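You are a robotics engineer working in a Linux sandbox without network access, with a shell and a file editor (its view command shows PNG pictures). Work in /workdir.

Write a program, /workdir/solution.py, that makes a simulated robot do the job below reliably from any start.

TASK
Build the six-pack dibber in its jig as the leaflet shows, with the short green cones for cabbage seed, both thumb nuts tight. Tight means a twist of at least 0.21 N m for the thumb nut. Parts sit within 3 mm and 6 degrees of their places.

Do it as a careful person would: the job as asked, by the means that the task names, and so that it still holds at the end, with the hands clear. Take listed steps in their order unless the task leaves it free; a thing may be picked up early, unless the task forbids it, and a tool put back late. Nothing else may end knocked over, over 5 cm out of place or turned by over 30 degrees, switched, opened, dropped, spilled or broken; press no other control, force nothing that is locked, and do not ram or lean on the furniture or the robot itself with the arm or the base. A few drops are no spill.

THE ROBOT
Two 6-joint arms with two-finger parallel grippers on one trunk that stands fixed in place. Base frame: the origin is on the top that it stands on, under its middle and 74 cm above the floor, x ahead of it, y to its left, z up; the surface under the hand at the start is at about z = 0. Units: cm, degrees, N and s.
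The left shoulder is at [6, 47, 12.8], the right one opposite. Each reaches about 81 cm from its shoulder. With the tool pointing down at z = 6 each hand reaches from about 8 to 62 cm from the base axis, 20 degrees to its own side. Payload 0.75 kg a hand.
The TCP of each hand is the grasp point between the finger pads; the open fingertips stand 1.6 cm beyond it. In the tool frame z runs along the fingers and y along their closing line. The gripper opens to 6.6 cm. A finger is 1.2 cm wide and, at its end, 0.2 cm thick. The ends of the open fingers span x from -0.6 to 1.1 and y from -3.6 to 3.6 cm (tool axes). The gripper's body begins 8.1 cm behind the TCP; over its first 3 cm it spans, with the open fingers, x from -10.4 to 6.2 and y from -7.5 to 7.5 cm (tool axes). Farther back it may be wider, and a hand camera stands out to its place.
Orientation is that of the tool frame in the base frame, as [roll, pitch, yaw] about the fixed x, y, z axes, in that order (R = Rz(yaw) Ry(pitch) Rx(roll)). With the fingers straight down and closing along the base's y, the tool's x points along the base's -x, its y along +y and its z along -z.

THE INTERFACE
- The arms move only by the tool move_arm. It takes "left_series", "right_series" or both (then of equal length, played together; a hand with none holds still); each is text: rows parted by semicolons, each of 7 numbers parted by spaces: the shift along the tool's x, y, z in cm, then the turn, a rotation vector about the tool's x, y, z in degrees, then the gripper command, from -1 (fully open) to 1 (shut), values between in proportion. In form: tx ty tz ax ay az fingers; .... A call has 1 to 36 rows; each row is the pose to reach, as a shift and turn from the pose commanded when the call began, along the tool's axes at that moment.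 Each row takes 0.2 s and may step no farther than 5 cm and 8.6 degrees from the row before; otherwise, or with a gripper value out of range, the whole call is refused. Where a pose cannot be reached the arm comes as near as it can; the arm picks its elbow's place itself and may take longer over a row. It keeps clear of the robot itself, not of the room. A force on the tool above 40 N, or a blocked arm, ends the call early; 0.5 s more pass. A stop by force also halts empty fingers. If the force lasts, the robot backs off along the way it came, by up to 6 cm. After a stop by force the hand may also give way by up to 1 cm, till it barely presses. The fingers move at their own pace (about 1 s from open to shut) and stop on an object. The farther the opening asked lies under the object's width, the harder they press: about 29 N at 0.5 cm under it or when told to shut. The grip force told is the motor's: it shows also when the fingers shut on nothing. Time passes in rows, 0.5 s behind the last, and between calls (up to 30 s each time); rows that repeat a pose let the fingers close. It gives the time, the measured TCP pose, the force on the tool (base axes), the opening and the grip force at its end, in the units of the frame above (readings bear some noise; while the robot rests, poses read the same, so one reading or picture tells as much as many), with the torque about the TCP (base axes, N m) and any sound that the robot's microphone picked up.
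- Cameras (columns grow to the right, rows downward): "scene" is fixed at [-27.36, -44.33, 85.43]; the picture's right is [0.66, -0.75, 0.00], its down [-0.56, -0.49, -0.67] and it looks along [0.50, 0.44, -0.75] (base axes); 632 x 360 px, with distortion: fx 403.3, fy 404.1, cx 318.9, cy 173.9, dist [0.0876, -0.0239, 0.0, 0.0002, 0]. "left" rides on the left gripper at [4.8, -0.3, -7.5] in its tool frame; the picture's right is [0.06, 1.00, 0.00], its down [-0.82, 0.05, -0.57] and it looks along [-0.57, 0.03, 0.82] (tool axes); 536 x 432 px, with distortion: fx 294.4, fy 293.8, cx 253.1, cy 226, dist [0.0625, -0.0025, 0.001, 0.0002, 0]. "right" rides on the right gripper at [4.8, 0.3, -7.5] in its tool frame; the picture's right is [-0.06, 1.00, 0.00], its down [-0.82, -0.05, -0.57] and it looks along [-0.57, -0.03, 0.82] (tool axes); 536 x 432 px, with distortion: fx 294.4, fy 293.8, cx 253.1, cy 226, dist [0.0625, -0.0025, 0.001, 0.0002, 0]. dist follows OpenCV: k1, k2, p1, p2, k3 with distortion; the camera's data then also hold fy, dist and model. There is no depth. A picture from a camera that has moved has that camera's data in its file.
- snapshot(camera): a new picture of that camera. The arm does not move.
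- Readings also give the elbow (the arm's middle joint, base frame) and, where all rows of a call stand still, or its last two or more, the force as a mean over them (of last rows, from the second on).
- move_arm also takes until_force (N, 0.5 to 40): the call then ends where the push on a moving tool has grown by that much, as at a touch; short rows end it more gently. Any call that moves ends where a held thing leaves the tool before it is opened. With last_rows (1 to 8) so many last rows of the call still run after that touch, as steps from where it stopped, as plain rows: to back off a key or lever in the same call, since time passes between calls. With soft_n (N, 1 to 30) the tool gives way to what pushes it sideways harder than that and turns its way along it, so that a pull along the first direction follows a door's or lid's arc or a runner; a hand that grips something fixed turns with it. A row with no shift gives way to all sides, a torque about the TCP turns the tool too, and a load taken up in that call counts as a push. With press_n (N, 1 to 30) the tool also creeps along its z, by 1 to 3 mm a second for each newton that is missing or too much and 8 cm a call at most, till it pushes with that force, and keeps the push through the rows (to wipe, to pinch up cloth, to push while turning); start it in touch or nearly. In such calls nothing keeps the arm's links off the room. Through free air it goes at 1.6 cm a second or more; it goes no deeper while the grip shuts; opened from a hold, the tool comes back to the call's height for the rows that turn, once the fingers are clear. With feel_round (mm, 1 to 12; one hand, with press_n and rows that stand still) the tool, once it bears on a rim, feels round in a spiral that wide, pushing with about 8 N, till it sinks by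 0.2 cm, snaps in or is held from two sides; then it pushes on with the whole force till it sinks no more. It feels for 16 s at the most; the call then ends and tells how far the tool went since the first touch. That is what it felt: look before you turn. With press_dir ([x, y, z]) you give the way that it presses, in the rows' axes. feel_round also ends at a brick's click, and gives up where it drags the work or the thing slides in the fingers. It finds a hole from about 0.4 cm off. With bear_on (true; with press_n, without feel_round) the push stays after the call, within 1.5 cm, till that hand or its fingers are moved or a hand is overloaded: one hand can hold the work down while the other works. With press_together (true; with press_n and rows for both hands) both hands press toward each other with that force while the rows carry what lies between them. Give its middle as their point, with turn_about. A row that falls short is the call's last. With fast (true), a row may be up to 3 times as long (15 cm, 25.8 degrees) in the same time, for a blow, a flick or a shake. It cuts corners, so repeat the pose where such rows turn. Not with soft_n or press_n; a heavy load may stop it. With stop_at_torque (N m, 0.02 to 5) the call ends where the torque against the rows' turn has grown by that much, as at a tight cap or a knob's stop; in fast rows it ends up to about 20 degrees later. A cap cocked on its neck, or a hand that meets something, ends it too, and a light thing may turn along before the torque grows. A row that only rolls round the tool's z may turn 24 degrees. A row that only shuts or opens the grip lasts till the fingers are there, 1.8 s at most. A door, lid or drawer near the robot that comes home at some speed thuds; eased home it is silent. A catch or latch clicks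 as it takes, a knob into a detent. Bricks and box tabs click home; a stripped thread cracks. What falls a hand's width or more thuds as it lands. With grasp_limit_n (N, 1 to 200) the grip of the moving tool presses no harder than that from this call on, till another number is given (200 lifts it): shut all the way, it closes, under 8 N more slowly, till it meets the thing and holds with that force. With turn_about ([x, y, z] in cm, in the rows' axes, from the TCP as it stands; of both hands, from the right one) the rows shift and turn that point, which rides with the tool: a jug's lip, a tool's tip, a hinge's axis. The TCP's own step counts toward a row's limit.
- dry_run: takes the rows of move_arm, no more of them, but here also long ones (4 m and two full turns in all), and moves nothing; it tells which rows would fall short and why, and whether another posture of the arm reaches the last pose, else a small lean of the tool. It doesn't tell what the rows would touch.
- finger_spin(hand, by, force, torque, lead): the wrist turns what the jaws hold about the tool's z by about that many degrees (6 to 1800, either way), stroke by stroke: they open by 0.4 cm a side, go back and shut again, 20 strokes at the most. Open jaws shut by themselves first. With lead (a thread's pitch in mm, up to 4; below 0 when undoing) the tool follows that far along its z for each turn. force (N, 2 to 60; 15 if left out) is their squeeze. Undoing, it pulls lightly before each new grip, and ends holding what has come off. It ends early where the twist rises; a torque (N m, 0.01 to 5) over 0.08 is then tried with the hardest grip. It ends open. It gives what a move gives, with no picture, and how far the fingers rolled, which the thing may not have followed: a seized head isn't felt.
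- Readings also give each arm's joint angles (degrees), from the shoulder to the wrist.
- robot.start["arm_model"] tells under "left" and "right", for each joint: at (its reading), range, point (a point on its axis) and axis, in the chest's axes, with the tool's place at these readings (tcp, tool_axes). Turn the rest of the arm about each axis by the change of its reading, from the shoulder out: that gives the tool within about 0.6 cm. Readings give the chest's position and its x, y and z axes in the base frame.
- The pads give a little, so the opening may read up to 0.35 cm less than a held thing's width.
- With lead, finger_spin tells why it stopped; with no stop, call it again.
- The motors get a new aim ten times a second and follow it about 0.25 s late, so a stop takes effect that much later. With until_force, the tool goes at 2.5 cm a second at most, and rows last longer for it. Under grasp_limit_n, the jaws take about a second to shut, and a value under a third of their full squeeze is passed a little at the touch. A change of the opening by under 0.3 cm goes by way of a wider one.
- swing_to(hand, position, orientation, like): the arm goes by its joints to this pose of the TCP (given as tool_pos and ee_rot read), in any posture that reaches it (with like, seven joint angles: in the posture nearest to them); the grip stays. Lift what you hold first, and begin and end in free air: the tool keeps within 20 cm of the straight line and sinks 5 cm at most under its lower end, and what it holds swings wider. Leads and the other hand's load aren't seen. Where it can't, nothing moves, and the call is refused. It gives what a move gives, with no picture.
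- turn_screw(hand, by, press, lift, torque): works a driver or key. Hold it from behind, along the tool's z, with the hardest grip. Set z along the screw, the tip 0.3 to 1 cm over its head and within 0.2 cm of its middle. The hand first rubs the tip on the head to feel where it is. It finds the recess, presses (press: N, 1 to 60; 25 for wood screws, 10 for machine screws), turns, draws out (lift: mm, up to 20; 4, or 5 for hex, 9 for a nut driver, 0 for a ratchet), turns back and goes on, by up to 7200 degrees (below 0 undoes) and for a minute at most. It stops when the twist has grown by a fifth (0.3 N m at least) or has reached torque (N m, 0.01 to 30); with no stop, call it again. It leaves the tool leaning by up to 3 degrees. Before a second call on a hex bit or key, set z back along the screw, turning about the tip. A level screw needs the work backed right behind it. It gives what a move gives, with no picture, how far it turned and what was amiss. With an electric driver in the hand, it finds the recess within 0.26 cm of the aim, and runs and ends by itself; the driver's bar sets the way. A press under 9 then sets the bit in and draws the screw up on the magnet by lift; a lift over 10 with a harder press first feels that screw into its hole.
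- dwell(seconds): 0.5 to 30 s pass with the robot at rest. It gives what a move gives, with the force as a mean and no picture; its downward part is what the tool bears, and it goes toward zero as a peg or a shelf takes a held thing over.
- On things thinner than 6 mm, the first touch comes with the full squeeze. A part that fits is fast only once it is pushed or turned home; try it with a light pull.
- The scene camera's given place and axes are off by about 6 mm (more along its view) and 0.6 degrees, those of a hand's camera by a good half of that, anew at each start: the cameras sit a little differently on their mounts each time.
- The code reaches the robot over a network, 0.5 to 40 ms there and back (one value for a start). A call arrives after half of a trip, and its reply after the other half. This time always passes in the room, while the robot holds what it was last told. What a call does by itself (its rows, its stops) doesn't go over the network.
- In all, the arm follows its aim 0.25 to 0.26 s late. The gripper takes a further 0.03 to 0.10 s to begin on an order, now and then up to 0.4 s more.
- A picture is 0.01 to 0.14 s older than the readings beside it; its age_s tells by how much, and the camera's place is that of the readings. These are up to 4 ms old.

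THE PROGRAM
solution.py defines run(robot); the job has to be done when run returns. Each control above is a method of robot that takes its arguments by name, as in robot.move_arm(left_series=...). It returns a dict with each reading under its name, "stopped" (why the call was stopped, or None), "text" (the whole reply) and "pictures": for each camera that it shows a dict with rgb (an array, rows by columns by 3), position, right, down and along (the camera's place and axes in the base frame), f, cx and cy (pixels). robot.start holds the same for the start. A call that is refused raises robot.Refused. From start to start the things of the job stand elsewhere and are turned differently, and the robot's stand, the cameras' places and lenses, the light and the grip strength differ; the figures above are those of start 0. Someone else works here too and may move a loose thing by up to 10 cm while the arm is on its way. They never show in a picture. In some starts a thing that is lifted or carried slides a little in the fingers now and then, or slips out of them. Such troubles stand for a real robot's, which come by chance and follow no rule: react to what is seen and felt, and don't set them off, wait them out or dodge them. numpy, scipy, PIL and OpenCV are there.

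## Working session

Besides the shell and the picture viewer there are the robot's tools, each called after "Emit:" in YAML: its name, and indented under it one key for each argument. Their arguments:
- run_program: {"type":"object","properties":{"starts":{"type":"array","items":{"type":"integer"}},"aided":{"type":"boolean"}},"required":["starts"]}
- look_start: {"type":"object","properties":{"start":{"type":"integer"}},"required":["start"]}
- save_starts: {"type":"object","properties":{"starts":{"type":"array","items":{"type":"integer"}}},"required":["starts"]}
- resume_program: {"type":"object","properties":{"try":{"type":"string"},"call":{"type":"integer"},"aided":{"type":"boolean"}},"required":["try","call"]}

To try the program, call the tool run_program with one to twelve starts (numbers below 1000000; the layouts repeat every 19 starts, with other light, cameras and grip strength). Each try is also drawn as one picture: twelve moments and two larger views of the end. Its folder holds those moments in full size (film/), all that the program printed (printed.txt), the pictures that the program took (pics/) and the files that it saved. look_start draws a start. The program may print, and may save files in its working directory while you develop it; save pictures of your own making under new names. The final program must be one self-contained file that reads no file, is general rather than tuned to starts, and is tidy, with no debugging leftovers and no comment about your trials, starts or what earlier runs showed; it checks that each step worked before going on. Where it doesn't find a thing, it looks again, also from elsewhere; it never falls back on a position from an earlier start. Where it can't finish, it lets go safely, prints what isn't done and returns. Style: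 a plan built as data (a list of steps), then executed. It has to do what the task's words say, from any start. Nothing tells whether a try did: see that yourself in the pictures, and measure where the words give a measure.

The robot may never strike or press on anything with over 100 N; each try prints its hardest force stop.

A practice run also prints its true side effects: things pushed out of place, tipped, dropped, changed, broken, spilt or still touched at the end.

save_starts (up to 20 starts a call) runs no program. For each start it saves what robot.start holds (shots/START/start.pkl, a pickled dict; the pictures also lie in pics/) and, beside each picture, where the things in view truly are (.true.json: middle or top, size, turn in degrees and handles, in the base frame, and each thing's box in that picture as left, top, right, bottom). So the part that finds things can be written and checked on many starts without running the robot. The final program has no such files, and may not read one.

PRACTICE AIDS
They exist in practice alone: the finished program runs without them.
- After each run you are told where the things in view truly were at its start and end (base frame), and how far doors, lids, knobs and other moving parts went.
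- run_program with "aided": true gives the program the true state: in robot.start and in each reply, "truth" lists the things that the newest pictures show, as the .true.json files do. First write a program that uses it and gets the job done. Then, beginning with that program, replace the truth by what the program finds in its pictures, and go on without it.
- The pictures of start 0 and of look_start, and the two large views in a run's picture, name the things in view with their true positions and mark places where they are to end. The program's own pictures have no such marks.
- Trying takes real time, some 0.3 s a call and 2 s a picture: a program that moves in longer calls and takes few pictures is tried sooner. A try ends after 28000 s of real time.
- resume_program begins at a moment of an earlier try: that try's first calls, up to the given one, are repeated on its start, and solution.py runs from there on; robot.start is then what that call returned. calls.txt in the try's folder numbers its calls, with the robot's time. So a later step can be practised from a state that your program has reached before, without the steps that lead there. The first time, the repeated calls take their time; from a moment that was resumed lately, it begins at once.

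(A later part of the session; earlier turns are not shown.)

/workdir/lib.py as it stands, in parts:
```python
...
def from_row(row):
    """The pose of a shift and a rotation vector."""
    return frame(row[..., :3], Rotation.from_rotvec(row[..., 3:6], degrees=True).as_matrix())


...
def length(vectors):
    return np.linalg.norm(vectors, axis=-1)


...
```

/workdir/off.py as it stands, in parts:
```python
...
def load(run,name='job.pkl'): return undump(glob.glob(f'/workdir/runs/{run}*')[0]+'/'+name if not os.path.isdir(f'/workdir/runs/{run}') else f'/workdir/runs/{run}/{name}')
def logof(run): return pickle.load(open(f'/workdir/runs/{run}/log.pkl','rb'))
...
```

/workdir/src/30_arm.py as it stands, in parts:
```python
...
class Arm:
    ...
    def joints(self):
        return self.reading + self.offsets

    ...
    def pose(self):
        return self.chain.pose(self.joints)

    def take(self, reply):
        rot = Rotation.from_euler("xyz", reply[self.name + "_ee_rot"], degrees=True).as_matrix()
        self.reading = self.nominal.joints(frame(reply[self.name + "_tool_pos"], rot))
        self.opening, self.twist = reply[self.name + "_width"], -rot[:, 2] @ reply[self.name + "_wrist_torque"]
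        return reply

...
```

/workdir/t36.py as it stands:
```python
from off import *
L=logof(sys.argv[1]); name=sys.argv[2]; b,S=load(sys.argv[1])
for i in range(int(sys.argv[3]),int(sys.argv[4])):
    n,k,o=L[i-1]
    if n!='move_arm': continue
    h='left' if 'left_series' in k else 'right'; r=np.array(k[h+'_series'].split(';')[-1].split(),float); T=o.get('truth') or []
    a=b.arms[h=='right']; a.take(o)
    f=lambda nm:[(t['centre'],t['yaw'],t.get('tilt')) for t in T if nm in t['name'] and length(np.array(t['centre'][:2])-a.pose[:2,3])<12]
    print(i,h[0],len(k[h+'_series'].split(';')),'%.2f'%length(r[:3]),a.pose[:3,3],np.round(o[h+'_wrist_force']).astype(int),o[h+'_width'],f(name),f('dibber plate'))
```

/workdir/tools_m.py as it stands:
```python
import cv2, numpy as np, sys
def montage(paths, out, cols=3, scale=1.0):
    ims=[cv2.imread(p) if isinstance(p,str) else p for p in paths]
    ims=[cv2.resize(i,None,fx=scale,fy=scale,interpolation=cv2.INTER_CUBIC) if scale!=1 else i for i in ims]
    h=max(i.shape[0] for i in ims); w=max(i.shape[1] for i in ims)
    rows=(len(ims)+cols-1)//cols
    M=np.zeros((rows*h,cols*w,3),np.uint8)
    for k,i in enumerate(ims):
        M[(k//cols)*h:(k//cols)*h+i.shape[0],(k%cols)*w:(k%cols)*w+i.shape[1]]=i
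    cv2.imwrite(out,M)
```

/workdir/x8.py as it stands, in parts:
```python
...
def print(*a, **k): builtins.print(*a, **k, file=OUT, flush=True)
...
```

```bash
cd /workdir && cat > t52.py <<'E'
from off import *
L=logof(sys.argv[1]); b,S=load(sys.argv[1])
for i in range(int(sys.argv[2]),int(sys.argv[3])):
    n,k,o=L[i-1]
    if n=='snapshot': print(i,'snap'); continue
    h='left' if 'left_series' in k or k.get('hand')=='left' else 'right'
    a=b.arms[h=='right']; a.take(o)
    rows=k.get(h+'_series','').split(';')
    print(i,n[:5],h[0],len(rows),rows[-1][-8:],a.pose[:3,3],a.joints.round(0),o[h+'_width'],o[h+'_gripper_force'],o.get('stopped') or '')
E
python t52.py 024_start24 489 507;python t52.py 024_start34 519 534; python t52.py 024_start29 130 143; python t36.py 024_start29 "short cone" 130 146 | cut -c1-200
```

```text
489 move_ r 1 0 1.0000 [ 40.66 -12.48  16.1 ] [45. 27. 65. -0. 88. 75.] 3.01 33.8 
490 move_ r 16 1 1.0000 [ 40.3  -12.65  16.08] [ 45.  26.  66.  -0.  88. 136.] 3.01 33.2 stopped in row 11 (right hand): the torque grew by the amount asked; the commanded pose is now the measured one
491 move_ r 2  -0.3636 [ 40.28 -12.68  15.99] [ 45.  26.  66.  -0.  88. 135.] 4.51 0.1 
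492 move_ r 25  -0.3636 [ 40.36 -11.87  15.77] [ 46.  28.  63.   0.  89. -24.] 4.51 0.1 
493 move_ r 24  -0.3636 [ 40.38 -12.41  16.11] [  45.   26.   66.   -0.   88. -164.] 4.51 0.4 
494 move_ r 3  -0.3636 [ 40.33 -12.45  16.11] [  45.   26.   66.    0.   88. -164.] 4.51 0.4 
495 move_ r 3  -0.3636 [ 40.26 -12.51  16.1 ] [  45.   26.   66.   -0.   88. -165.] 4.51 0.3 
496 move_ r 3  -0.3636 [ 40.24 -12.51  16.11] [  45.   26.   66.   -0.   88. -164.] 4.48 0.1 
497 move_ r 3  -0.3636 [ 40.21 -12.51  16.1 ] [  45.   26.   66.   -0.   88. -164.] 4.48 0.0 
498 move_ r 3  -0.3636 [ 40.17 -12.53  16.11] [  45.   26.   66.   -0.   88. -165.] 4.48 0.0 
499 move_ r 3  -0.3636 [ 40.02 -12.52  16.19] [  46.   26.   66.   -0.   88. -165.] 4.48 0.0 
500 move_ r 3  -0.3636 [ 40.13 -12.44  16.26] [  46.   26.   66.   -0.   88. -164.] 4.48 0.2 
501 move_ r 3  -0.3636 [ 40.08 -12.41  16.16] [  46.   26.   66.   -0.   88. -164.] 4.48 0.0 
502 move_ r 1  -0.3636 [ 40.07 -12.41  16.16] [  46.   26.   66.   -0.   88. -164.] 4.48 0.0 
503 move_ r 1  -0.3636 [ 40.05 -12.41  16.16] [  46.   26.   66.   -0.   88. -164.] 4.48 0.0 
504 move_ r 1  -0.3636 [ 40.04 -12.41  16.16] [  46.   26.   66.   -0.   88. -164.] 4.48 0.1 
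505 move_ r 2 0 1.0000 [ 38.99 -11.38  16.19] [  47.   26.   66.   -0.   88. -164.] 0.0 17.8 
506 move_ r 2  -0.3636 [ 39.91 -12.39  16.11] [  46.   26.   66.   -0.   88. -165.] 4.41 0.1 
519 move_ r 1 0 1.0000 [29.74 -2.39 16.02] [62. 31. 58.  0. 91. 77.] 3.03 32.9 
520 move_ r 16 1 1.0000 [29.61 -2.6  16.01] [ 62.  31.  58.  -0.  91. 120.] 3.03 32.6 stopped in row 8 (right hand): the torque grew by the amount asked; the commanded pose is now the measured one
521 move_ r 2  -0.3636 [29.59 -2.61 16.02] [ 62.  31.  58.  -0.  91. 120.] 4.52 0.0 
522 move_ r 23  -0.3636 [29.33 -1.91 15.39] [ 63.  33.  56.   0.  92. -28.] 4.52 0.0 
523 move_ r 23  -0.3636 [29.92 -2.45 16.31] [  62.   31.   58.    0.   90. -162.] 4.52 0.3 
524 move_ r 3  -0.3636 [29.84 -2.69 16.3 ] [  62.   31.   58.   -0.   91. -163.] 4.49 0.0 
525 move_ r 3  -0.3636 [29.83 -2.68 16.3 ] [  62.   31.   58.   -0.   91. -163.] 4.49 0.1 
526 move_ r 3  -0.3636 [29.81 -2.68 16.27] [  62.   30.   58.   -0.   91. -162.] 4.45 0.0 
527 move_ r 3  -0.3636 [29.72 -2.65 16.28] [  62.   30.   58.   -0.   91. -162.] 4.45 0.1 
528 move_ r 3  -0.3636 [29.09 -2.42 16.15] [  63.   30.   59.    0.   91. -163.] 4.49 0.0 
529 move_ r 1  -0.3636 [29.06 -2.41 16.12] [  63.   30.   59.    0.   91. -163.] 4.49 0.1 
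530 move_ r 1  -0.3636 [29.05 -2.41 16.12] [  63.   30.   59.    0.   91. -163.] 4.49 0.0 
531 move_ r 1  -0.3636 [29.05 -2.41 16.12] [  63.   30.   59.    0.   91. -163.] 4.49 0.1 
532 move_ r 2 0 1.0000 [27.7  -1.73 16.21] [  64.   30.   59.    1.   91. -162.] 0.0 23.3 
533 move_ r 2  -0.3636 [28.81 -2.36 15.99] [  63.   30.   59.    0.   90. -163.] 4.45 0.0 
130 move_ r 3 7 0.0606 [25.29 17.4   4.85] [73. 52. 46.  1. 52. -2.] 3.1 0.1 
131 move_ r 3 6 0.0606 [25.11 17.31  4.33] [73. 52. 47.  2. 51. -3.] 3.1 0.0 
132 move_ r 3 3 0.0606 [25.3  17.51  5.  ] [73. 52. 46.  1. 51. -3.] 3.1 0.1 
133 move_ r 3 5 0.0606 [25.19 17.24  4.02] [73. 52. 48.  1. 50. -2.] 3.1 0.0 
134 move_ r 3 6 0.0606 [25.23 17.36  4.99] [73. 52. 46.  1. 52. -2.] 3.1 0.0 
135 move_ r 3 5 0.0606 [25.19 17.39  4.62] [73. 52. 47.  1. 51. -3.] 3.1 0.1 
136 move_ r 2 0 1.0000 [25.19 17.36  4.39] [73. 52. 47.  1. 51. -3.] 1.96 31.0 
137 snap
138 move_ r 6 1 1.0000 [25.28 17.31  6.96] [73. 51. 44.  1. 55. -2.] 1.96 30.6 
139 snap
140 move_ r 3 1 1.0000 [25.14 17.3   7.06] [73. 51. 44.  1. 56. -3.] 1.96 30.9 
141 move_ r 9 9 1.0000 [25.14 17.45  4.7 ] [73. 52. 47.  1. 51. -3.] 1.96 31.3 
142 move_ r 2 0 0.0606 [25.12 17.38  4.5 ] [73. 52. 47.  1. 51. -3.] 3.15 0.1 
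130 r 3 0.12 [25.29 17.4   4.85] [ -4 -16  -1] 3.1 [([22.0, 27.8, 2.0], 18.0, 0), ([25.2, 17.6, 2.0], -100.0, 0)] []
131 r 3 0.60 [25.11 17.31  4.33] [ 4 14 -1] 3.1 [([22.0, 27.8, 2.0], 18.0, 0), ([25.2, 17.6, 2.0], -100.0, 0)] []
132 r 3 1.07 [25.3  17.51  5.  ] [ 6 17 -1] 3.1 [([22.0, 27.8, 2.0], 18.0, 0), ([25.2, 17.6, 2.0], -100.0, 0)] []
133 r 3 0.73 [25.19 17.24  4.02] [ 7 19 -2] 3.1 [([22.0, 27.8, 2.0], 18.0, 0), ([25.2, 17.6, 2.0], -100.0, 0)] []
134 r 3 0.81 [25.23 17.36  4.99] [-2 -3 -4] 3.1 [([22.0, 27.8, 2.0], 18.0, 0), ([25.2, 17.6, 2.0], -100.0, 0)] []
135 r 3 2.24 [25.19 17.39  4.62] [1 2 2] 3.1 [([22.0, 27.8, 2.0], 18.0, 0), ([25.2, 17.6, 2.0], -100.0, 0)] []
136 r 2 0.00 [25.19 17.36  4.39] [2 8 4] 1.96 [([22.0, 27.8, 2.0], 18.0, 0), ([25.3, 17.6, 2.0], -100.0, 1)] []
138 r 6 4.81 [25.28 17.31  6.96] [ 4 10 -4] 1.96 [([22.0, 27.8, 2.0], 18.0, 0), ([25.4, 17.6, 4.6], -100.0, 1)] []
140 r 3 0.24 [25.14 17.3   7.06] [ 3 11 -4] 1.96 [([22.0, 27.8, 2.0], 18.0, 0), ([25.3, 17.5, 4.7], -100.0, 1)] []
141 r 9 4.87 [25.14 17.45  4.7 ] [1 3 2] 1.96 [([22.0, 27.8, 2.0], 18.0, 0), ([25.3, 17.7, 2.3], -99.0, 1)] []
142 r 2 0.00 [25.12 17.38  4.5 ] [2 4 2] 3.15 [([22.0, 27.8, 2.0], 18.0, 0), ([25.6, 17.6, 2.0], -98.0, 8)] []
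143 r 9 8.12 [25.08 17.42 10.26] [ 2  6 -5] 3.15 [([22.0, 27.8, 2.0], 18.0, 0), ([29.9, 21.6, 2.0], 1.0, 180)] []
144 r 29 66.10 [ 30.6  -46.58  31.75] [5 0 4] 3.15 [] []
145 l 27 18.77 [22.27 34.05 21.16] [2 0 3] 6.6 [([22.0, 27.8, 2.0], 18.0, 0), ([27.8, 33.2, 2.0], -44.0, 0)] []
```

```bash
cd /workdir && cat > t52.py <<'E'
from off import *
L=logof(sys.argv[1]); b,S=load(sys.argv[1])
for i in range(int(sys.argv[2]),int(sys.argv[3])):
    n,k,o=L[i-1]
    if n=='snapshot': print(i,'snap'); continue
    h='left' if 'left_series' in k or k.get('hand')=='left' else 'right'
    a=b.arms[h=='right']; a.take(o)
    rows=k.get(h+'_series','0').split(';'); r=np.array(rows[-1].split(),float)
    print(i,n[:4],h[0],len(rows),r[:6].round(1),a.pose[:3,3],a.joints.round(1),o[h+'_width'],np.round(o[h+'_wrist_force']).astype(int),(o.get('stopped') or '')[:20])
E
python t52.py 024_start34 504 535; python - <<'E'
from off import *
L=logof('024_start34'); print(L[519][2]['text'][:900]); print(L[521][2]['text'][:300])
E
```

```text
504 move r 2 [ 0. -0.  0.  0.  0.  0.] [29.42 -2.58 16.01] [ 62.4  30.3  59.1  -0.   90.3 167.3] 4.49 [4 7 0] 
505 move r 27 [   0.8    0.1    0.5    1.4   -0.3 -174.9] [29.69 -2.03 16.53] [62.5 31.9 55.4 -0.2 92.2 -7.2] 4.49 [2 4 4] 
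506 move r 26 [   0.8   -0.    -0.6    1.3   -0.2 -155.2] [29.25 -2.5  16.28] [  62.7   30.3   58.5   -0.3   90.8 -162.5] 4.49 [ 6 12  1] 
507 move r 3 [-0.  -0.1  0.5  0.  -0.7  0.3] [29.19 -2.46 16.09] [  62.6   30.4   58.7    0.    90.6 -162.4] 4.49 [3 6 1] 
508 move r 1 [ 0.  0. -0.  0.  0. -0.] [29.19 -2.46 16.1 ] [  62.6   30.4   58.7    0.    90.6 -162.3] 4.49 [3 4 1] 
509 move r 1 [ 0.  0. -0.  0.  0. -0.] [29.19 -2.47 16.1 ] [  62.6   30.4   58.7    0.    90.6 -162.3] 4.49 [2 5 0] 
510 move r 1 [ 0.  0. -0.  0.  0. -0.] [29.19 -2.47 16.1 ] [  62.6   30.4   58.7    0.    90.6 -162.3] 4.49 [2 5 0] 
511 move r 2 [ 0.  0. -0.  0.  0. -0.] [29.27 -2.56 16.08] [  62.6   30.3   58.9   -0.    90.6 -162.4] 3.03 [ 2  3 -1] 
512 move r 21 [  0.6  -0.4   0.3  -0.4   0.  120.1] [29.37 -1.98 16.22] [ 62.8  32.   55.9  -0.1  92.2 -42.4] 3.03 [1 0 0] 
513 move r 1 [ 0.  0.  0. -0.  0. -0.] [29.37 -1.98 16.21] [ 62.8  32.   55.9  -0.1  92.1 -42.4] 3.03 [0 0 0] 
514 move r 1 [ 0.  0.  0. -0.  0. -0.] [29.37 -1.98 16.2 ] [ 62.8  32.   55.9  -0.1  92.1 -42.4] 3.03 [0 0 1] 
515 move r 1 [ 0.  0.  0. -0.  0. -0.] [29.38 -1.98 16.2 ] [ 62.8  32.   55.9  -0.1  92.1 -42.4] 3.03 [ 0 -2  0] 
516 move r 21 [  0.6  -0.2  -0.7  -0.4  -1.  120. ] [29.76 -2.38 16.01] [62.1 31.2 57.5  0.1 91.  76.7] 3.03 [ 5  9 -2] 
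517 move r 1 [ 0.  0. -0.  0. -0.  0.] [29.75 -2.38 16.02] [62.1 31.2 57.5  0.1 91.  76.8] 3.03 [ 5  7 -2] 
518 move r 1 [ 0.  0. -0.  0. -0.  0.] [29.74 -2.39 16.02] [62.1 31.2 57.5  0.1 91.  76.8] 3.03 [ 4  8 -2] 
519 move r 1 [ 0.  0. -0.  0. -0.  0.] [29.74 -2.39 16.02] [62.1 31.2 57.5  0.1 91.  76.8] 3.03 [ 4  7 -3] 
520 move r 16 [ 0.3 -0.3  0.  -0.2 -0.2 89.8] [29.61 -2.6  16.01] [ 62.3  30.7  58.4  -0.2  90.8 120.1] 3.03 [ 0 -2  0] stopped in row 8 (ri
521 move r 2 [ 0. -0.  0.  0.  0.  0.] [29.59 -2.61 16.02] [ 62.3  30.7  58.4  -0.2  90.8 119.6] 4.52 [-2 -5 -2] 
522 move r 23 [   0.8    0.1    0.1   -0.1    0.8 -148.3] [29.33 -1.91 15.39] [ 62.8  32.8  55.9   0.   92.1 -28. ] 4.52 [ 6 14  4] 
523 move r 23 [   0.6    0.1   -0.2    0.6    0.  -134.7] [29.92 -2.45 16.31] [  61.9   30.6   58.1    0.    90.3 -162.1] 4.52 [ 9 14  7] 
524 move r 3 [-0.1  0.1 -0.  -0.4 -0.3 -0.1] [29.84 -2.69 16.3 ] [  62.    30.6   58.1   -0.2   91.  -162.7] 4.49 [ 8 10  5] 
525 move r 3 [-0.1 -0.4  0.   0.5  0.2  0.1] [29.83 -2.68 16.3 ] [  62.    30.6   58.1   -0.2   91.  -162.7] 4.49 [4 4 4] 
526 move r 3 [-0.2 -0.3  0.   0.1 -0.1 -0.2] [29.81 -2.68 16.27] [  62.    30.4   58.4   -0.2   90.6 -162.1] 4.45 [6 5 5] 
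527 move r 3 [-0.3 -0.2  0.1 -0.2 -0.7 -0.7] [29.72 -2.65 16.28] [  62.1   30.4   58.3   -0.2   90.8 -162.4] 4.45 [8 8 7] 
528 move r 3 [ 0.  -0.3 -0.   0.3  0.4  0.1] [29.09 -2.42 16.15] [  62.8   30.3   58.8    0.    90.5 -162.6] 4.49 [5 6 4] 
529 move r 1 [ 0.  0.  0. -0.  0. -0.] [29.06 -2.41 16.12] [  62.8   30.3   58.8    0.1   90.6 -162.7] 4.49 [5 6 5] 
530 move r 1 [ 0.  0.  0. -0.  0. -0.] [29.05 -2.41 16.12] [  62.8   30.3   58.8    0.1   90.6 -162.6] 4.49 [5 6 5] 
531 move r 1 [ 0.  0.  0. -0.  0. -0.] [29.05 -2.41 16.12] [  62.8   30.3   58.8    0.1   90.6 -162.6] 4.49 [7 6 5] 
532 move r 2 [ 0.  0.  0. -0.  0. -0.] [27.7  -1.73 16.21] [  64.3   30.3   58.7    0.6   90.6 -162.2] 0.0 [-2 -1  0] 
533 move r 2 [ 0.  0.  0. -0.  0. -0.] [28.81 -2.36 15.99] [  63.    30.3   59.     0.2   90.5 -162.6] 4.45 [4 6 3] 
534 move r 8 [ 0.3 -0.2 -4.1 -0.2 -1.2  0.2] [27.79 -1.81 20.21] [  64.2   32.6   47.2    0.5  101.2 -162.9] 4.45 [ -5 -11  -6] 
t: 909.8
left_tool_pos: [30.61, 47.21, 32.0]
left_ee_rot: [179.9, 5.1, -178.2]
left_wrist_force: [1.2, -0.3, 0.5]
left_wrist_torque: [0.01, -0.03, -0.04]
left_width: 4.22
left_gripper_force: 0.0
left_joint angles: [-0.3, -22.1, 0.0, 94.5, -0.3, 102.5, 1.4]
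left_elbow: [0.2, 47.0, 42.82]
right_tool_pos: [30.06, -1.66, 15.45]
right_ee_rot: [176.4, 2.8, 119.2]
right_wrist_force: [-0.3, -1.6, 0.5]
right_wrist_torque: [0.02, -0.11, -0.09]
right_width: 3.03
right_gripper_force: 32.6
right_joint angles: [63.7, 31.7, 0.0, 58.0, -4.3, 88.9, 124.4]
right_elbow: [15.2, -28.3, 35.2]
right joints allow a turn about the tool's z of: [50.0, -290.0]
chest position: [0.0, 0.0, 12.81]
chest axes: [[1.0, 0.0, 0.0], [0.0, 1.0, 0.0], [0.0, 0.0, 1.0]]
stopped in row 8 (right hand): the torque grew by the amount asked; the commanded pose is now the measured one
t: 916.0
left_tool_pos: [30.61, 47.21, 32.0]
left_ee_rot: [179.9, 5.1, -178.2]
left_wrist_force: [0.7, 0.8, -0.4]
left_wrist_torque: [-0.01, 0.0, -0.01]
left_width: 4.22
left_gripper_force: 0.0
left_joint angles: [-0.3, -22.1, 0.0, 94.5, -0.3, 102.5, 1.4]
left_elbow: [0.2, 47.0, 42.82]
right_tool_po
```

```bash
cd /workdir && python t36.py 024_start34 "thumb nut" 519 536 | cut -c1-200; python - <<'E'
from off import *
import re
for r in sorted(glob.glob('runs/024*')):
    L=logof(r[5:]); b,S=load(r[5:])
    for i,(n,k,o) in enumerate(L):
        if o.get('stopped') and i+4<len(L):
            h='left' if 'left_series' in k else 'right'; a=b.arms[h=='right']; zs=[]
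            for j in range(i,i+5):
                if h+'_width' in L[j][2]: a.take(L[j][2]); zs.append(round(a.pose[2,3],2))
            print(r[-7:],i+1,o['stopped'][:60],zs)
E
```

```text
519 r 1 0.00 [29.74 -2.39 16.02] [ 4  7 -3] 3.03 [([29.9, -2.4, 14.8], 152.0, 0)] [([30.0, 5.0, 9.7], -91.0, 0)]
520 r 16 0.41 [29.61 -2.6  16.01] [ 0 -2  0] 3.03 [([29.9, -2.4, 14.7], 109.0, 0)] [([30.0, 5.0, 9.7], -90.0, 0)]
521 r 2 0.00 [29.59 -2.61 16.02] [-2 -5 -2] 4.52 [([29.9, -2.4, 14.7], 109.0, 0)] [([30.0, 5.0, 9.7], -90.0, 0)]
522 r 23 0.77 [29.33 -1.91 15.39] [ 6 14  4] 4.52 [([29.9, -2.4, 14.7], 109.0, 0)] [([30.0, 5.0, 9.7], -90.0, 0)]
523 r 23 0.63 [29.92 -2.45 16.31] [ 9 14  7] 4.52 [([26.8, -2.5, 15.5], 105.0, 18)] [([28.4, 4.9, 10.7], -90.0, 18)]
524 r 3 0.16 [29.84 -2.69 16.3 ] [ 8 10  5] 4.49 [([26.7, -2.5, 15.6], 102.0, 19)] [([28.3, 4.9, 10.8], -90.0, 19)]
525 r 3 0.44 [29.83 -2.68 16.3 ] [4 4 4] 4.49 [([26.7, -2.5, 15.6], 102.0, 19)] [([28.3, 4.9, 10.8], -90.0, 19)]
526 r 3 0.31 [29.81 -2.68 16.27] [6 5 5] 4.45 [([26.6, -2.5, 15.6], 102.0, 19)] [([28.3, 4.9, 10.8], -90.0, 19)]
527 r 3 0.39 [29.72 -2.65 16.28] [8 8 7] 4.45 [([26.5, -2.5, 15.6], 102.0, 20)] [([28.3, 4.9, 10.8], -90.0, 20)]
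528 r 3 0.28 [29.09 -2.42 16.15] [5 6 4] 4.49 [([25.6, -2.5, 15.6], 100.0, 25)] [([27.8, 4.9, 11.0], -90.0, 25)]
529 r 1 0.00 [29.06 -2.41 16.12] [5 6 5] 4.49 [([25.6, -2.5, 15.6], 100.0, 25)] [([27.7, 4.9, 11.0], -90.0, 25)]
530 r 1 0.00 [29.05 -2.41 16.12] [5 6 5] 4.49 [([25.6, -2.5, 15.6], 100.0, 26)] [([27.7, 4.9, 11.0], -90.0, 26)]
531 r 1 0.00 [29.05 -2.41 16.12] [7 6 5] 4.49 [([25.6, -2.5, 15.6], 100.0, 26)] [([27.7, 4.9, 11.0], -90.0, 26)]
532 r 2 0.00 [27.7  -1.73 16.21] [-2 -1  0] 0.0 [([25.9, -2.9, 15.6], 98.0, 24)] [([27.9, 4.7, 11.3], -90.0, 24)]
533 r 2 0.00 [28.81 -2.36 15.99] [4 6 3] 4.45 [([25.1, -2.5, 15.5], 97.0, 28)] [([27.5, 4.9, 11.0], -90.0, 28)]
534 r 8 4.09 [27.79 -1.81 20.21] [ -5 -11  -6] 4.45 [([29.9, -2.3, 14.7], 98.0, 0)] [([29.9, 5.1, 9.7], -90.0, 0)]
start24 490 stopped in row 11 (right hand): the torque grew by the amoun [np.float64(16.08), np.float64(15.99), np.float64(15.77), np.float64(16.11), np.float64(16.11)]
start24 612 stopped in row 7 (left hand): the torque grew by the amount  [np.float64(16.69), np.float64(16.7), np.float64(16.86), np.float64(16.97), np.float64(16.4)]
start24 629 stopped in row 4 (left hand): the torque grew by the amount  [np.float64(16.33), np.float64(16.32), np.float64(16.15), np.float64(16.03), np.float64(16.09)]
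start24 649 stopped in row 6 (left hand): the torque grew by the amount  [np.float64(16.66), np.float64(16.66), np.float64(16.0), np.float64(15.95), np.float64(15.95)]
start24 710 stopped in row 4 (left hand): the torque grew by the amount  [np.float64(16.39), np.float64(16.37), np.float64(16.8), np.float64(16.75), np.float64(16.71)]
start24 799 stopped in row 2 (left hand): the torque grew by the amount  [np.float64(16.36), np.float64(16.35), np.float64(16.69), np.float64(16.74), np.float64(16.69)]
start25 497 stopped in row 4 (right hand): the torque grew by the amount [np.float64(16.22), np.float64(16.22), np.float64(15.54), np.float64(16.13), np.float64(16.15)]
start25 548 stopped in row 3 (right hand): the torque grew by the amount [np.float64(16.24), np.float64(16.25), np.float64(16.28), np.float64(16.3), np.float64(16.4)]
start25 622 stopped in row 15 (left hand): the torque grew by the amount [np.float64(16.19), np.float64(16.19), np.float64(16.27), np.float64(16.29), np.float64(16.47)]
start25 649 stopped in row 4 (left hand): the torque grew by the amount  [np.float64(16.11), np.float64(16.11), np.float64(15.87), np.float64(15.87), np.float64(15.9)]
start25 671 stopped in row 3 (left hand): the torque grew by the amount  [np.float64(16.08), np.float64(16.08), np.float64(16.12), np.float64(16.36), np.float64(16.28)]
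start25 688 stopped in row 7 (left hand): the torque grew by the amount  [np.float64(16.28), np.float64(16.27), np.float64(16.31), np.float64(16.33), np.float64(16.32)]
start25 710 stopped in row 3 (left hand): the torque grew by the amount  [np.float64(16.24), np.float64(16.26), np.float64(16.23), np.float64(16.21), np.float64(16.27)]
start25 730 stopped in row 3 (left hand): the torque grew by the amount  [np.float64(16.23), np.float64(16.23), np.float64(16.31), np.float64(16.31), np.float64(16.36)]
start25 750 stopped in row 3 (left hand): the torque grew by the amount  [np.float64(16.26), np.float64(16.26), np.float64(15.96), np.float64(16.14), np.float64(16.15)]
start25 766 stopped in row 3 (left hand): the torque grew by the amount  [np.float64(16.19), np.float64(16.2), np.float64(16.0), np.float64(16.24), np.float64(16.03)]
start25 784 stopped in row 2 (left hand): the torque grew by the amount  [np.float64(16.22), np.float64(16.22), np.float64(15.61), np.float64(15.9), np.float64(16.03)]
start25 802 stopped in row 3 (left hand): the torque grew by the amount  [np.float64(16.24), np.float64(16.24), np.float64(15.92), np.float64(15.93), np.float64(16.23)]
start25 823 stopped in row 3 (left hand): the torque grew by the amount  [np.float64(16.27), np.float64(16.27), np.float64(16.29), np.float64(16.29), np.float64(16.23)]
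start25 842 stopped in row 3 (left hand): the torque grew by the amount  [np.float64(16.18), np.float64(16.18), np.float64(16.19), np.float64(16.23), np.float64(16.14)]
start25 860 stopped in row 3 (left hand): the torque grew by the amount  [np.float64(16.17), np.float64(16.18), np.float64(16.27), np.float64(16.27), np.float64(16.2)]
start25 878 stopped in row 3 (left hand): the torque grew by the amount  [np.float64(16.2), np.float64(16.21), np.float64(16.22), np.float64(16.21), np.float64(16.21)]
start27 481 stopped in row 9 (right hand): the torque grew by the amount [np.float64(16.07), np.float64(16.08), np.float64(15.85), np.float64(15.79), np.float64(15.77)]
start27 574 stopped in row 3 (left hand): the torque grew by the amount  [np.float64(16.34), np.float64(16.34), np.float64(16.29), np.float64(16.28), np.float64(16.29)]
start27 596 stopped in row 9 (left hand): the torque grew by the amount  [np.float64(16.28), np.float64(16.28), np.float64(16.52), np.float64(16.26), np.float64(16.27)]
start34 520 stopped in row 8 (right hand): the torque grew by the amount [np.float64(16.01), np.float64(16.02), np.float64(15.39), np.float64(16.31), np.float64(16.3)]
start34 614 stopped in row 3 (left hand): the torque grew by the amount  [np.float64(16.36), np.float64(16.37), np.float64(15.93), np.float64(15.95), np.float64(15.95)]
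start34 644 stopped in row 4 (left hand): the torque grew by the amount  [np.float64(16.31), np.float64(16.31), np.float64(15.88), np.float64(15.88), np.float64(15.89)]
start34 666 stopped in row 5 (left hand): the torque grew by the amount  [np.float64(16.13), np.float64(16.13), np.float64(16.58), np.float64(16.34), np.float64(16.36)]
start34 691 stopped in row 7 (left hand): the torque grew by the amount  [np.float64(16.26), np.float64(16.26), np.float64(15.84), np.float64(15.82), np.float64(15.83)]
start34 714 stopped in row 2 (left hand): the torque grew by the amount  [np.float64(16.32), np.float64(16.33), np.float64(16.36), np.float64(16.35), np.float64(16.17)]
start34 732 stopped in row 3 (left hand): the torque grew by the amount  [np.float64(16.15), np.float64(16.16), np.float64(16.19), np.float64(16.2), np.float64(16.19)]
start34 752 stopped in row 4 (left hand): the torque grew by the amount  [np.float64(16.16), np.float64(16.16), np.float64(16.4), np.float64(16.25), np.float64(16.26)]
start35 626 stopped in row 19 (right hand): the torque grew by the amoun [np.float64(16.11), np.float64(16.1), np.float64(16.7), np.float64(15.85), np.float64(16.78)]
start35 682 stopped in row 4 (left hand): the torque grew by the amount  [np.float64(16.52), np.float64(16.52), np.float64(16.55), np.float64(16.52), np.float64(16.52)]
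start35 702 stopped in row 3 (left hand): the torque grew by the amount  [np.float64(16.42), np.float64(16.42), np.float64(16.56), np.float64(16.56), np.float64(16.57)]
start35 721 stopped in row 4 (left hand): the torque grew by the amount  [np.float64(16.53), np.float64(16.39), np.float64(16.5), np.float64(16.51), np.float64(16.54)]
start35 738 stopped in row 3 (left hand): the torque grew by the amount  [np.float64(16.51), np.float64(16.51), np.float64(16.18), np.float64(16.23), np.float64(16.62)]
start35 826 stopped in row 13 (left hand): the torque grew by the amount [np.float64(16.34), np.float64(16.34), np.float64(15.77), np.float64(15.63), np.float64(15.64)]
```

```bash
cd /workdir && awk 'NR>166' runs/024_start25/printed.txt | cut -c1-90 | grep -v before | sed 's/move_arm: stopped in//; s/the torque grew.*//' | head -90 | paste - - | column -t -s$'\t' | cut -c1-150
```

```text
bash: column: command not found
```

```bash
cd /workdir && awk 'NR>166' runs/024_start25/printed.txt | grep -v before | sed 's/move_arm: stopped in//; s/the torque grew.*//; s/ w .* z/ z/; s/idle//' | cut -c1-60| head -100 | paste - - - -
```

```text
  [543] turn 6 0.08 z 13.90  0.01	  [547] turn 21 0.07 z 13.90  0.01	  [548]  row 3 (right hand): 	  [561] turn 6 0.13 z 13.90  0.01
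  [565] turn 21 0.18 z 13.90  0.01	[567] thumb nut [29.99 12.11 15.21] 0 left tilt 0 cost 315.0	  [581] spin 315 z 14.31 [29.83 12.46 16.51]	  [592] turn 6 0.07 z 14.20  -0.03
  [596] turn 21 0.09 z 14.20  -0.03	  [600] turn 58 0.09 z 14.20  -0.03	  [604] turn 152 0.07 z 14.20  -0.03	  [608] turn 272 0.04 z 14.20  -0.03
  [612] turn 315 0.08 z 14.20  -0.03	  [622]  row 15 (left hand): 	  [636] turn 6 -0.01 z 14.06  0.03	  [640] turn 21 0.02 z 14.06  0.03
  [644] turn 58 0.05 z 14.06  0.03	  [648] turn 152 0.04 z 14.06  0.03	  [649]  row 4 (left hand): 	  [662] turn 6 0.08 z 14.00  -0.01
  [666] turn 21 0.08 z 14.00  -0.01	  [670] turn 58 0.09 z 14.00  -0.01	  [671]  row 3 (left hand): 	  [683] turn 6 0.05 z 13.97  0.02
  [687] turn 21 0.04 z 13.97  0.02	  [688]  row 7 (left hand): 	  [701] turn 6 0.03 z 13.96  0.03	  [705] turn 21 0.02 z 13.96  0.03
  [709] turn 58 0.04 z 13.96  0.03	  [710]  row 3 (left hand): 	  [725] turn 6 0.11 z 13.93  -0.00	  [729] turn 21 0.08 z 13.93  -0.00
  [730]  row 3 (left hand): 	  [745] turn 6 0.11 z 13.93  -0.01	  [749] turn 21 0.07 z 13.93  -0.01	  [750]  row 3 (left hand): 
  [761] turn 6 0.06 z 13.92  0.04	  [765] turn 21 0.06 z 13.92  0.04	  [766]  row 3 (left hand): 	  [779] turn 6 0.04 z 13.91  0.02
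  [783] turn 21 0.05 z 13.91  0.02	  [784]  row 2 (left hand): 	  [797] turn 6 0.07 z 13.90  0.02	  [801] turn 21 0.08 z 13.90  0.02
  [802]  row 3 (left hand): 	  [814] turn 6 0.09 z 13.90  0.01	  [818] turn 21 0.02 z 13.90  0.01	  [822] turn 58 0.01 z 13.90  0.01
  [823]  row 3 (left hand): 	  [837] turn 6 0.03 z 13.90  -0.01	  [841] turn 21 0.02 z 13.90  -0.01	  [842]  row 3 (left hand): 
  [855] turn 6 0.03 z 13.90  0.03	  [859] turn 21 -0.02 z 13.90  0.03	  [860]  row 3 (left hand): 	  [873] turn 6 0.05 z 13.90  0.01
  [877] turn 21 0.01 z 13.90  0.01	  [878]  row 3 (left hand): 	  [891] turn 6 0.10 z 13.90  0.00	  [895] turn 21 0.12 z 13.90  0.00
  [899] turn 58 0.14 z 13.90  0.00	  [903] turn 152 0.17 z 13.90  0.00	  [907] turn 157 0.18 z 13.90  0.00	[909] thumb nut [30.13 12.3  14.8 ] 0 left tilt 0 cost 315.0
  [924] turn 6 0.12 z 13.90  0.03	  [928] turn 21 0.17 z 13.90  0.03	  [932] turn 31 0.14 z 13.90  0.03	  [936] turn 45 0.17 z 13.90  0.03
  [940] turn 64 0.17 z 13.90  0.03	  [944] turn 74 0.15 z 13.90  0.03	  [948] turn 88 0.18 z 13.90  0.03	  [958] turn 6 0.19 z 13.90  -0.01
  [962] turn 14 0.20 z 13.90  -0.01	  [966] turn 26 0.26 z 13.90  -0.01	  [970] turn 39 0.25 z 13.90  -0.01	  [974] turn 51 0.26 z 13.90  -0.01
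  [978] turn 64 0.25 z 13.90  -0.01	  [982] turn 76 0.24 z 13.90  -0.01	  [995] turn 6 0.23 z 13.90  -0.00	  [999] turn 14 0.28 z 13.90  -0.00
  [1003] turn 25 0.29 z 13.90  -0.00	  [1007] turn 34 0.28 z 13.90  -0.00	  [1011] turn 44 0.28 z 13.90  -0.00	  [1015] turn 54 0.30 z 13.90  -0.00
  [1019] turn 63 0.33 z 13.90  -0.00	  [1023] turn 70 0.32 z 13.90  -0.00	  [1034] turn 6 0.19 z 13.90  0.00	  [1038] turn 14 0.27 z 13.90  0.00
  [1042] turn 26 0.26 z 13.90  0.00	  [1046] turn 38 0.30 z 13.90  0.00	  [1050] turn 47 0.32 z 13.90  0.00	  [1054] turn 55 0.37 z 13.90  0.00
  [1058] turn 60 0.37 z 13.90  0.00	  [1062] turn 65 0.36 z 13.90  0.00	  [1066] turn 70 0.41 z 13.90  0.00	  [1077] turn 6 0.27 z 13.90  -0.04
  [1081] turn 14 0.34 z 13.90  -0.04	  [1085] turn 20 0.42 z 13.90  -0.04	[1087] thumb nut [30.04 -2.63 14.8 ] 0 right tilt 0 cost 330	  [1103] turn 6 0.31 z 13.90  0.02
```

```bash
cd /workdir && cat > t53.py <<'E'
from off import *
ALL=[]
for r in sorted(glob.glob('runs/024*')):
    L=logof(r[5:]); b,S=load(r[5:]); out={}
    last={}
    for i,(n,k,o) in enumerate(L):
        if n=='snapshot': continue
        h='left' if 'left_series' in k or k.get('hand')=='left' else 'right'; a=b.arms[h=='right']; a.take(o); q=a.reading.copy()
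        if n=='move_arm' and h in last and not o.get('stopped'):
            rows=np.array([x.split() for x in k[h+'_series'].split(';')],float); q0,d0,small0=last[h]
            if abs(rows[:,:6]).max()<1e-6: continue
            da=a.nominal.joints(a.nominal.pose(q0)@from_row(rows[-1,:6]))-q0; dq=q-q0; small=len(rows)<=4 and a.opening>0.5 and o[h+'_gripper_force']<5
            if small and d0 is not None:
                for j in range(6):
                    if abs(dq[j])>.08 and abs(d0[j])>.08:
                        ALL.append((int(r[-2:]),h=='right',j,dq[j]*d0[j]<0,(da[j]-dq[j])*np.sign(dq[j]),q[2],length(a.nominal.pose(q)[:2,3]-a.nominal.shoulder[:2])))
            last[h]=(q,dq if len(rows)<12 else None,small)
        else: last[h]=(q,None,0)
A=np.array(ALL,float)
for j in range(6):
    m=A[:,2]==j; print(j,'rev',(m&(A[:,3]==1)).sum(),np.percentile(A[m&(A[:,3]==1),4]/2,[10,25,50,75,90]),'same',np.percentile(A[m&(A[:,3]==0),4],[10,50,90]))
for s in np.unique(A[:,0]):
    print(s,[[(round(float(np.median(A[m,4])/2),2),int(m.sum())) if m.any() else None for j in (1,2,4) for m in [(A[:,0]==s)&(A[:,1]==h)&(A[:,2]==j)&(A[:,3]==1)]] for h in (0,1)])
for j in (1,2):
  for lo in (30,45,52,58,64):
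    m=(A[:,2]==j)&(A[:,3]==1)&(A[:,6]>lo)&(A[:,6]<lo+(15 if lo in(30,64) else 7)); print(j,lo,m.sum(),np.percentile(A[m,4]/2,[25,50,75]) if m.any() else '')
E
python t53.py
```

```text
0 rev 26 [-0.11 -0.05 -0.03  0.    0.02] same [-0.31 -0.13 -0.03]
1 rev 104 [0.12 0.36 0.43 0.57 0.63] same [-0.44 -0.15  0.05]
2 rev 239 [-0.1   0.11  0.24  0.32  0.38] same [-0.65 -0.22 -0.03]
3 rev 190 [-0.06 -0.01  0.05  0.1   0.12] same [-0.39 -0.2  -0.08]
4 rev 249 [-0.18 -0.05  0.05  0.12  0.17] same [-0.55 -0.23 -0.08]
5 rev 176 [-0.13 -0.06  0.01  0.08  0.12] same [-0.57 -0.22  0.01]
24.0 [[(0.5, 6), (0.16, 18), (-0.13, 19)], [(0.63, 3), (0.29, 14), (0.15, 11)]]
25.0 [[(0.4, 11), (0.2, 23), (0.05, 24)], [(0.55, 5), (0.25, 10), (0.06, 6)]]
26.0 [[None, (0.22, 4), (-0.09, 1)], [(0.38, 2), (0.31, 4), (0.08, 8)]]
27.0 [[(0.57, 6), (0.25, 8), (0.1, 6)], [(0.49, 7), (0.24, 6), (0.05, 9)]]
28.0 [[(0.45, 3), (0.26, 4), (0.12, 5)], [None, (-0.01, 3), (-0.19, 3)]]
29.0 [[(0.41, 9), (0.27, 12), (0.03, 10)], [(0.57, 1), (0.11, 9), (-0.07, 8)]]
30.0 [[None, (0.32, 7), (0.05, 7)], [(0.63, 1), (0.2, 14), (-0.02, 13)]]
31.0 [[(0.42, 5), (0.39, 2), (0.11, 6)], [None, None, (-0.01, 2)]]
34.0 [[(0.39, 9), (0.26, 9), (0.1, 21)], [(0.17, 6), (0.2, 12), (0.12, 9)]]
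35.0 [[(0.42, 3), (0.24, 31), (0.02, 33)], [(-0.02, 10), (0.03, 31), (0.01, 30)]]
36.0 [[(0.67, 1), (0.24, 3), (0.07, 5)], [(0.5, 1), (0.35, 2), (0.02, 2)]]
37.0 [[(0.39, 15), (0.32, 13), (0.09, 11)], [None, None, None]]
1 30 32 [0.42 0.5  0.59]
1 45 5 [0.64 0.67 0.67]
1 52 15 [-0.07  0.19  0.61]
1 58 0 
1 64 1 [0.57 0.57 0.57]
2 30 63 [0.16 0.25 0.32]
2 45 47 [0.18 0.24 0.34]
2 52 54 [-0.11  0.01  0.27]
2 58 21 [0.11 0.2  0.3 ]
2 64 15 [-0.02  0.05  0.24]
```

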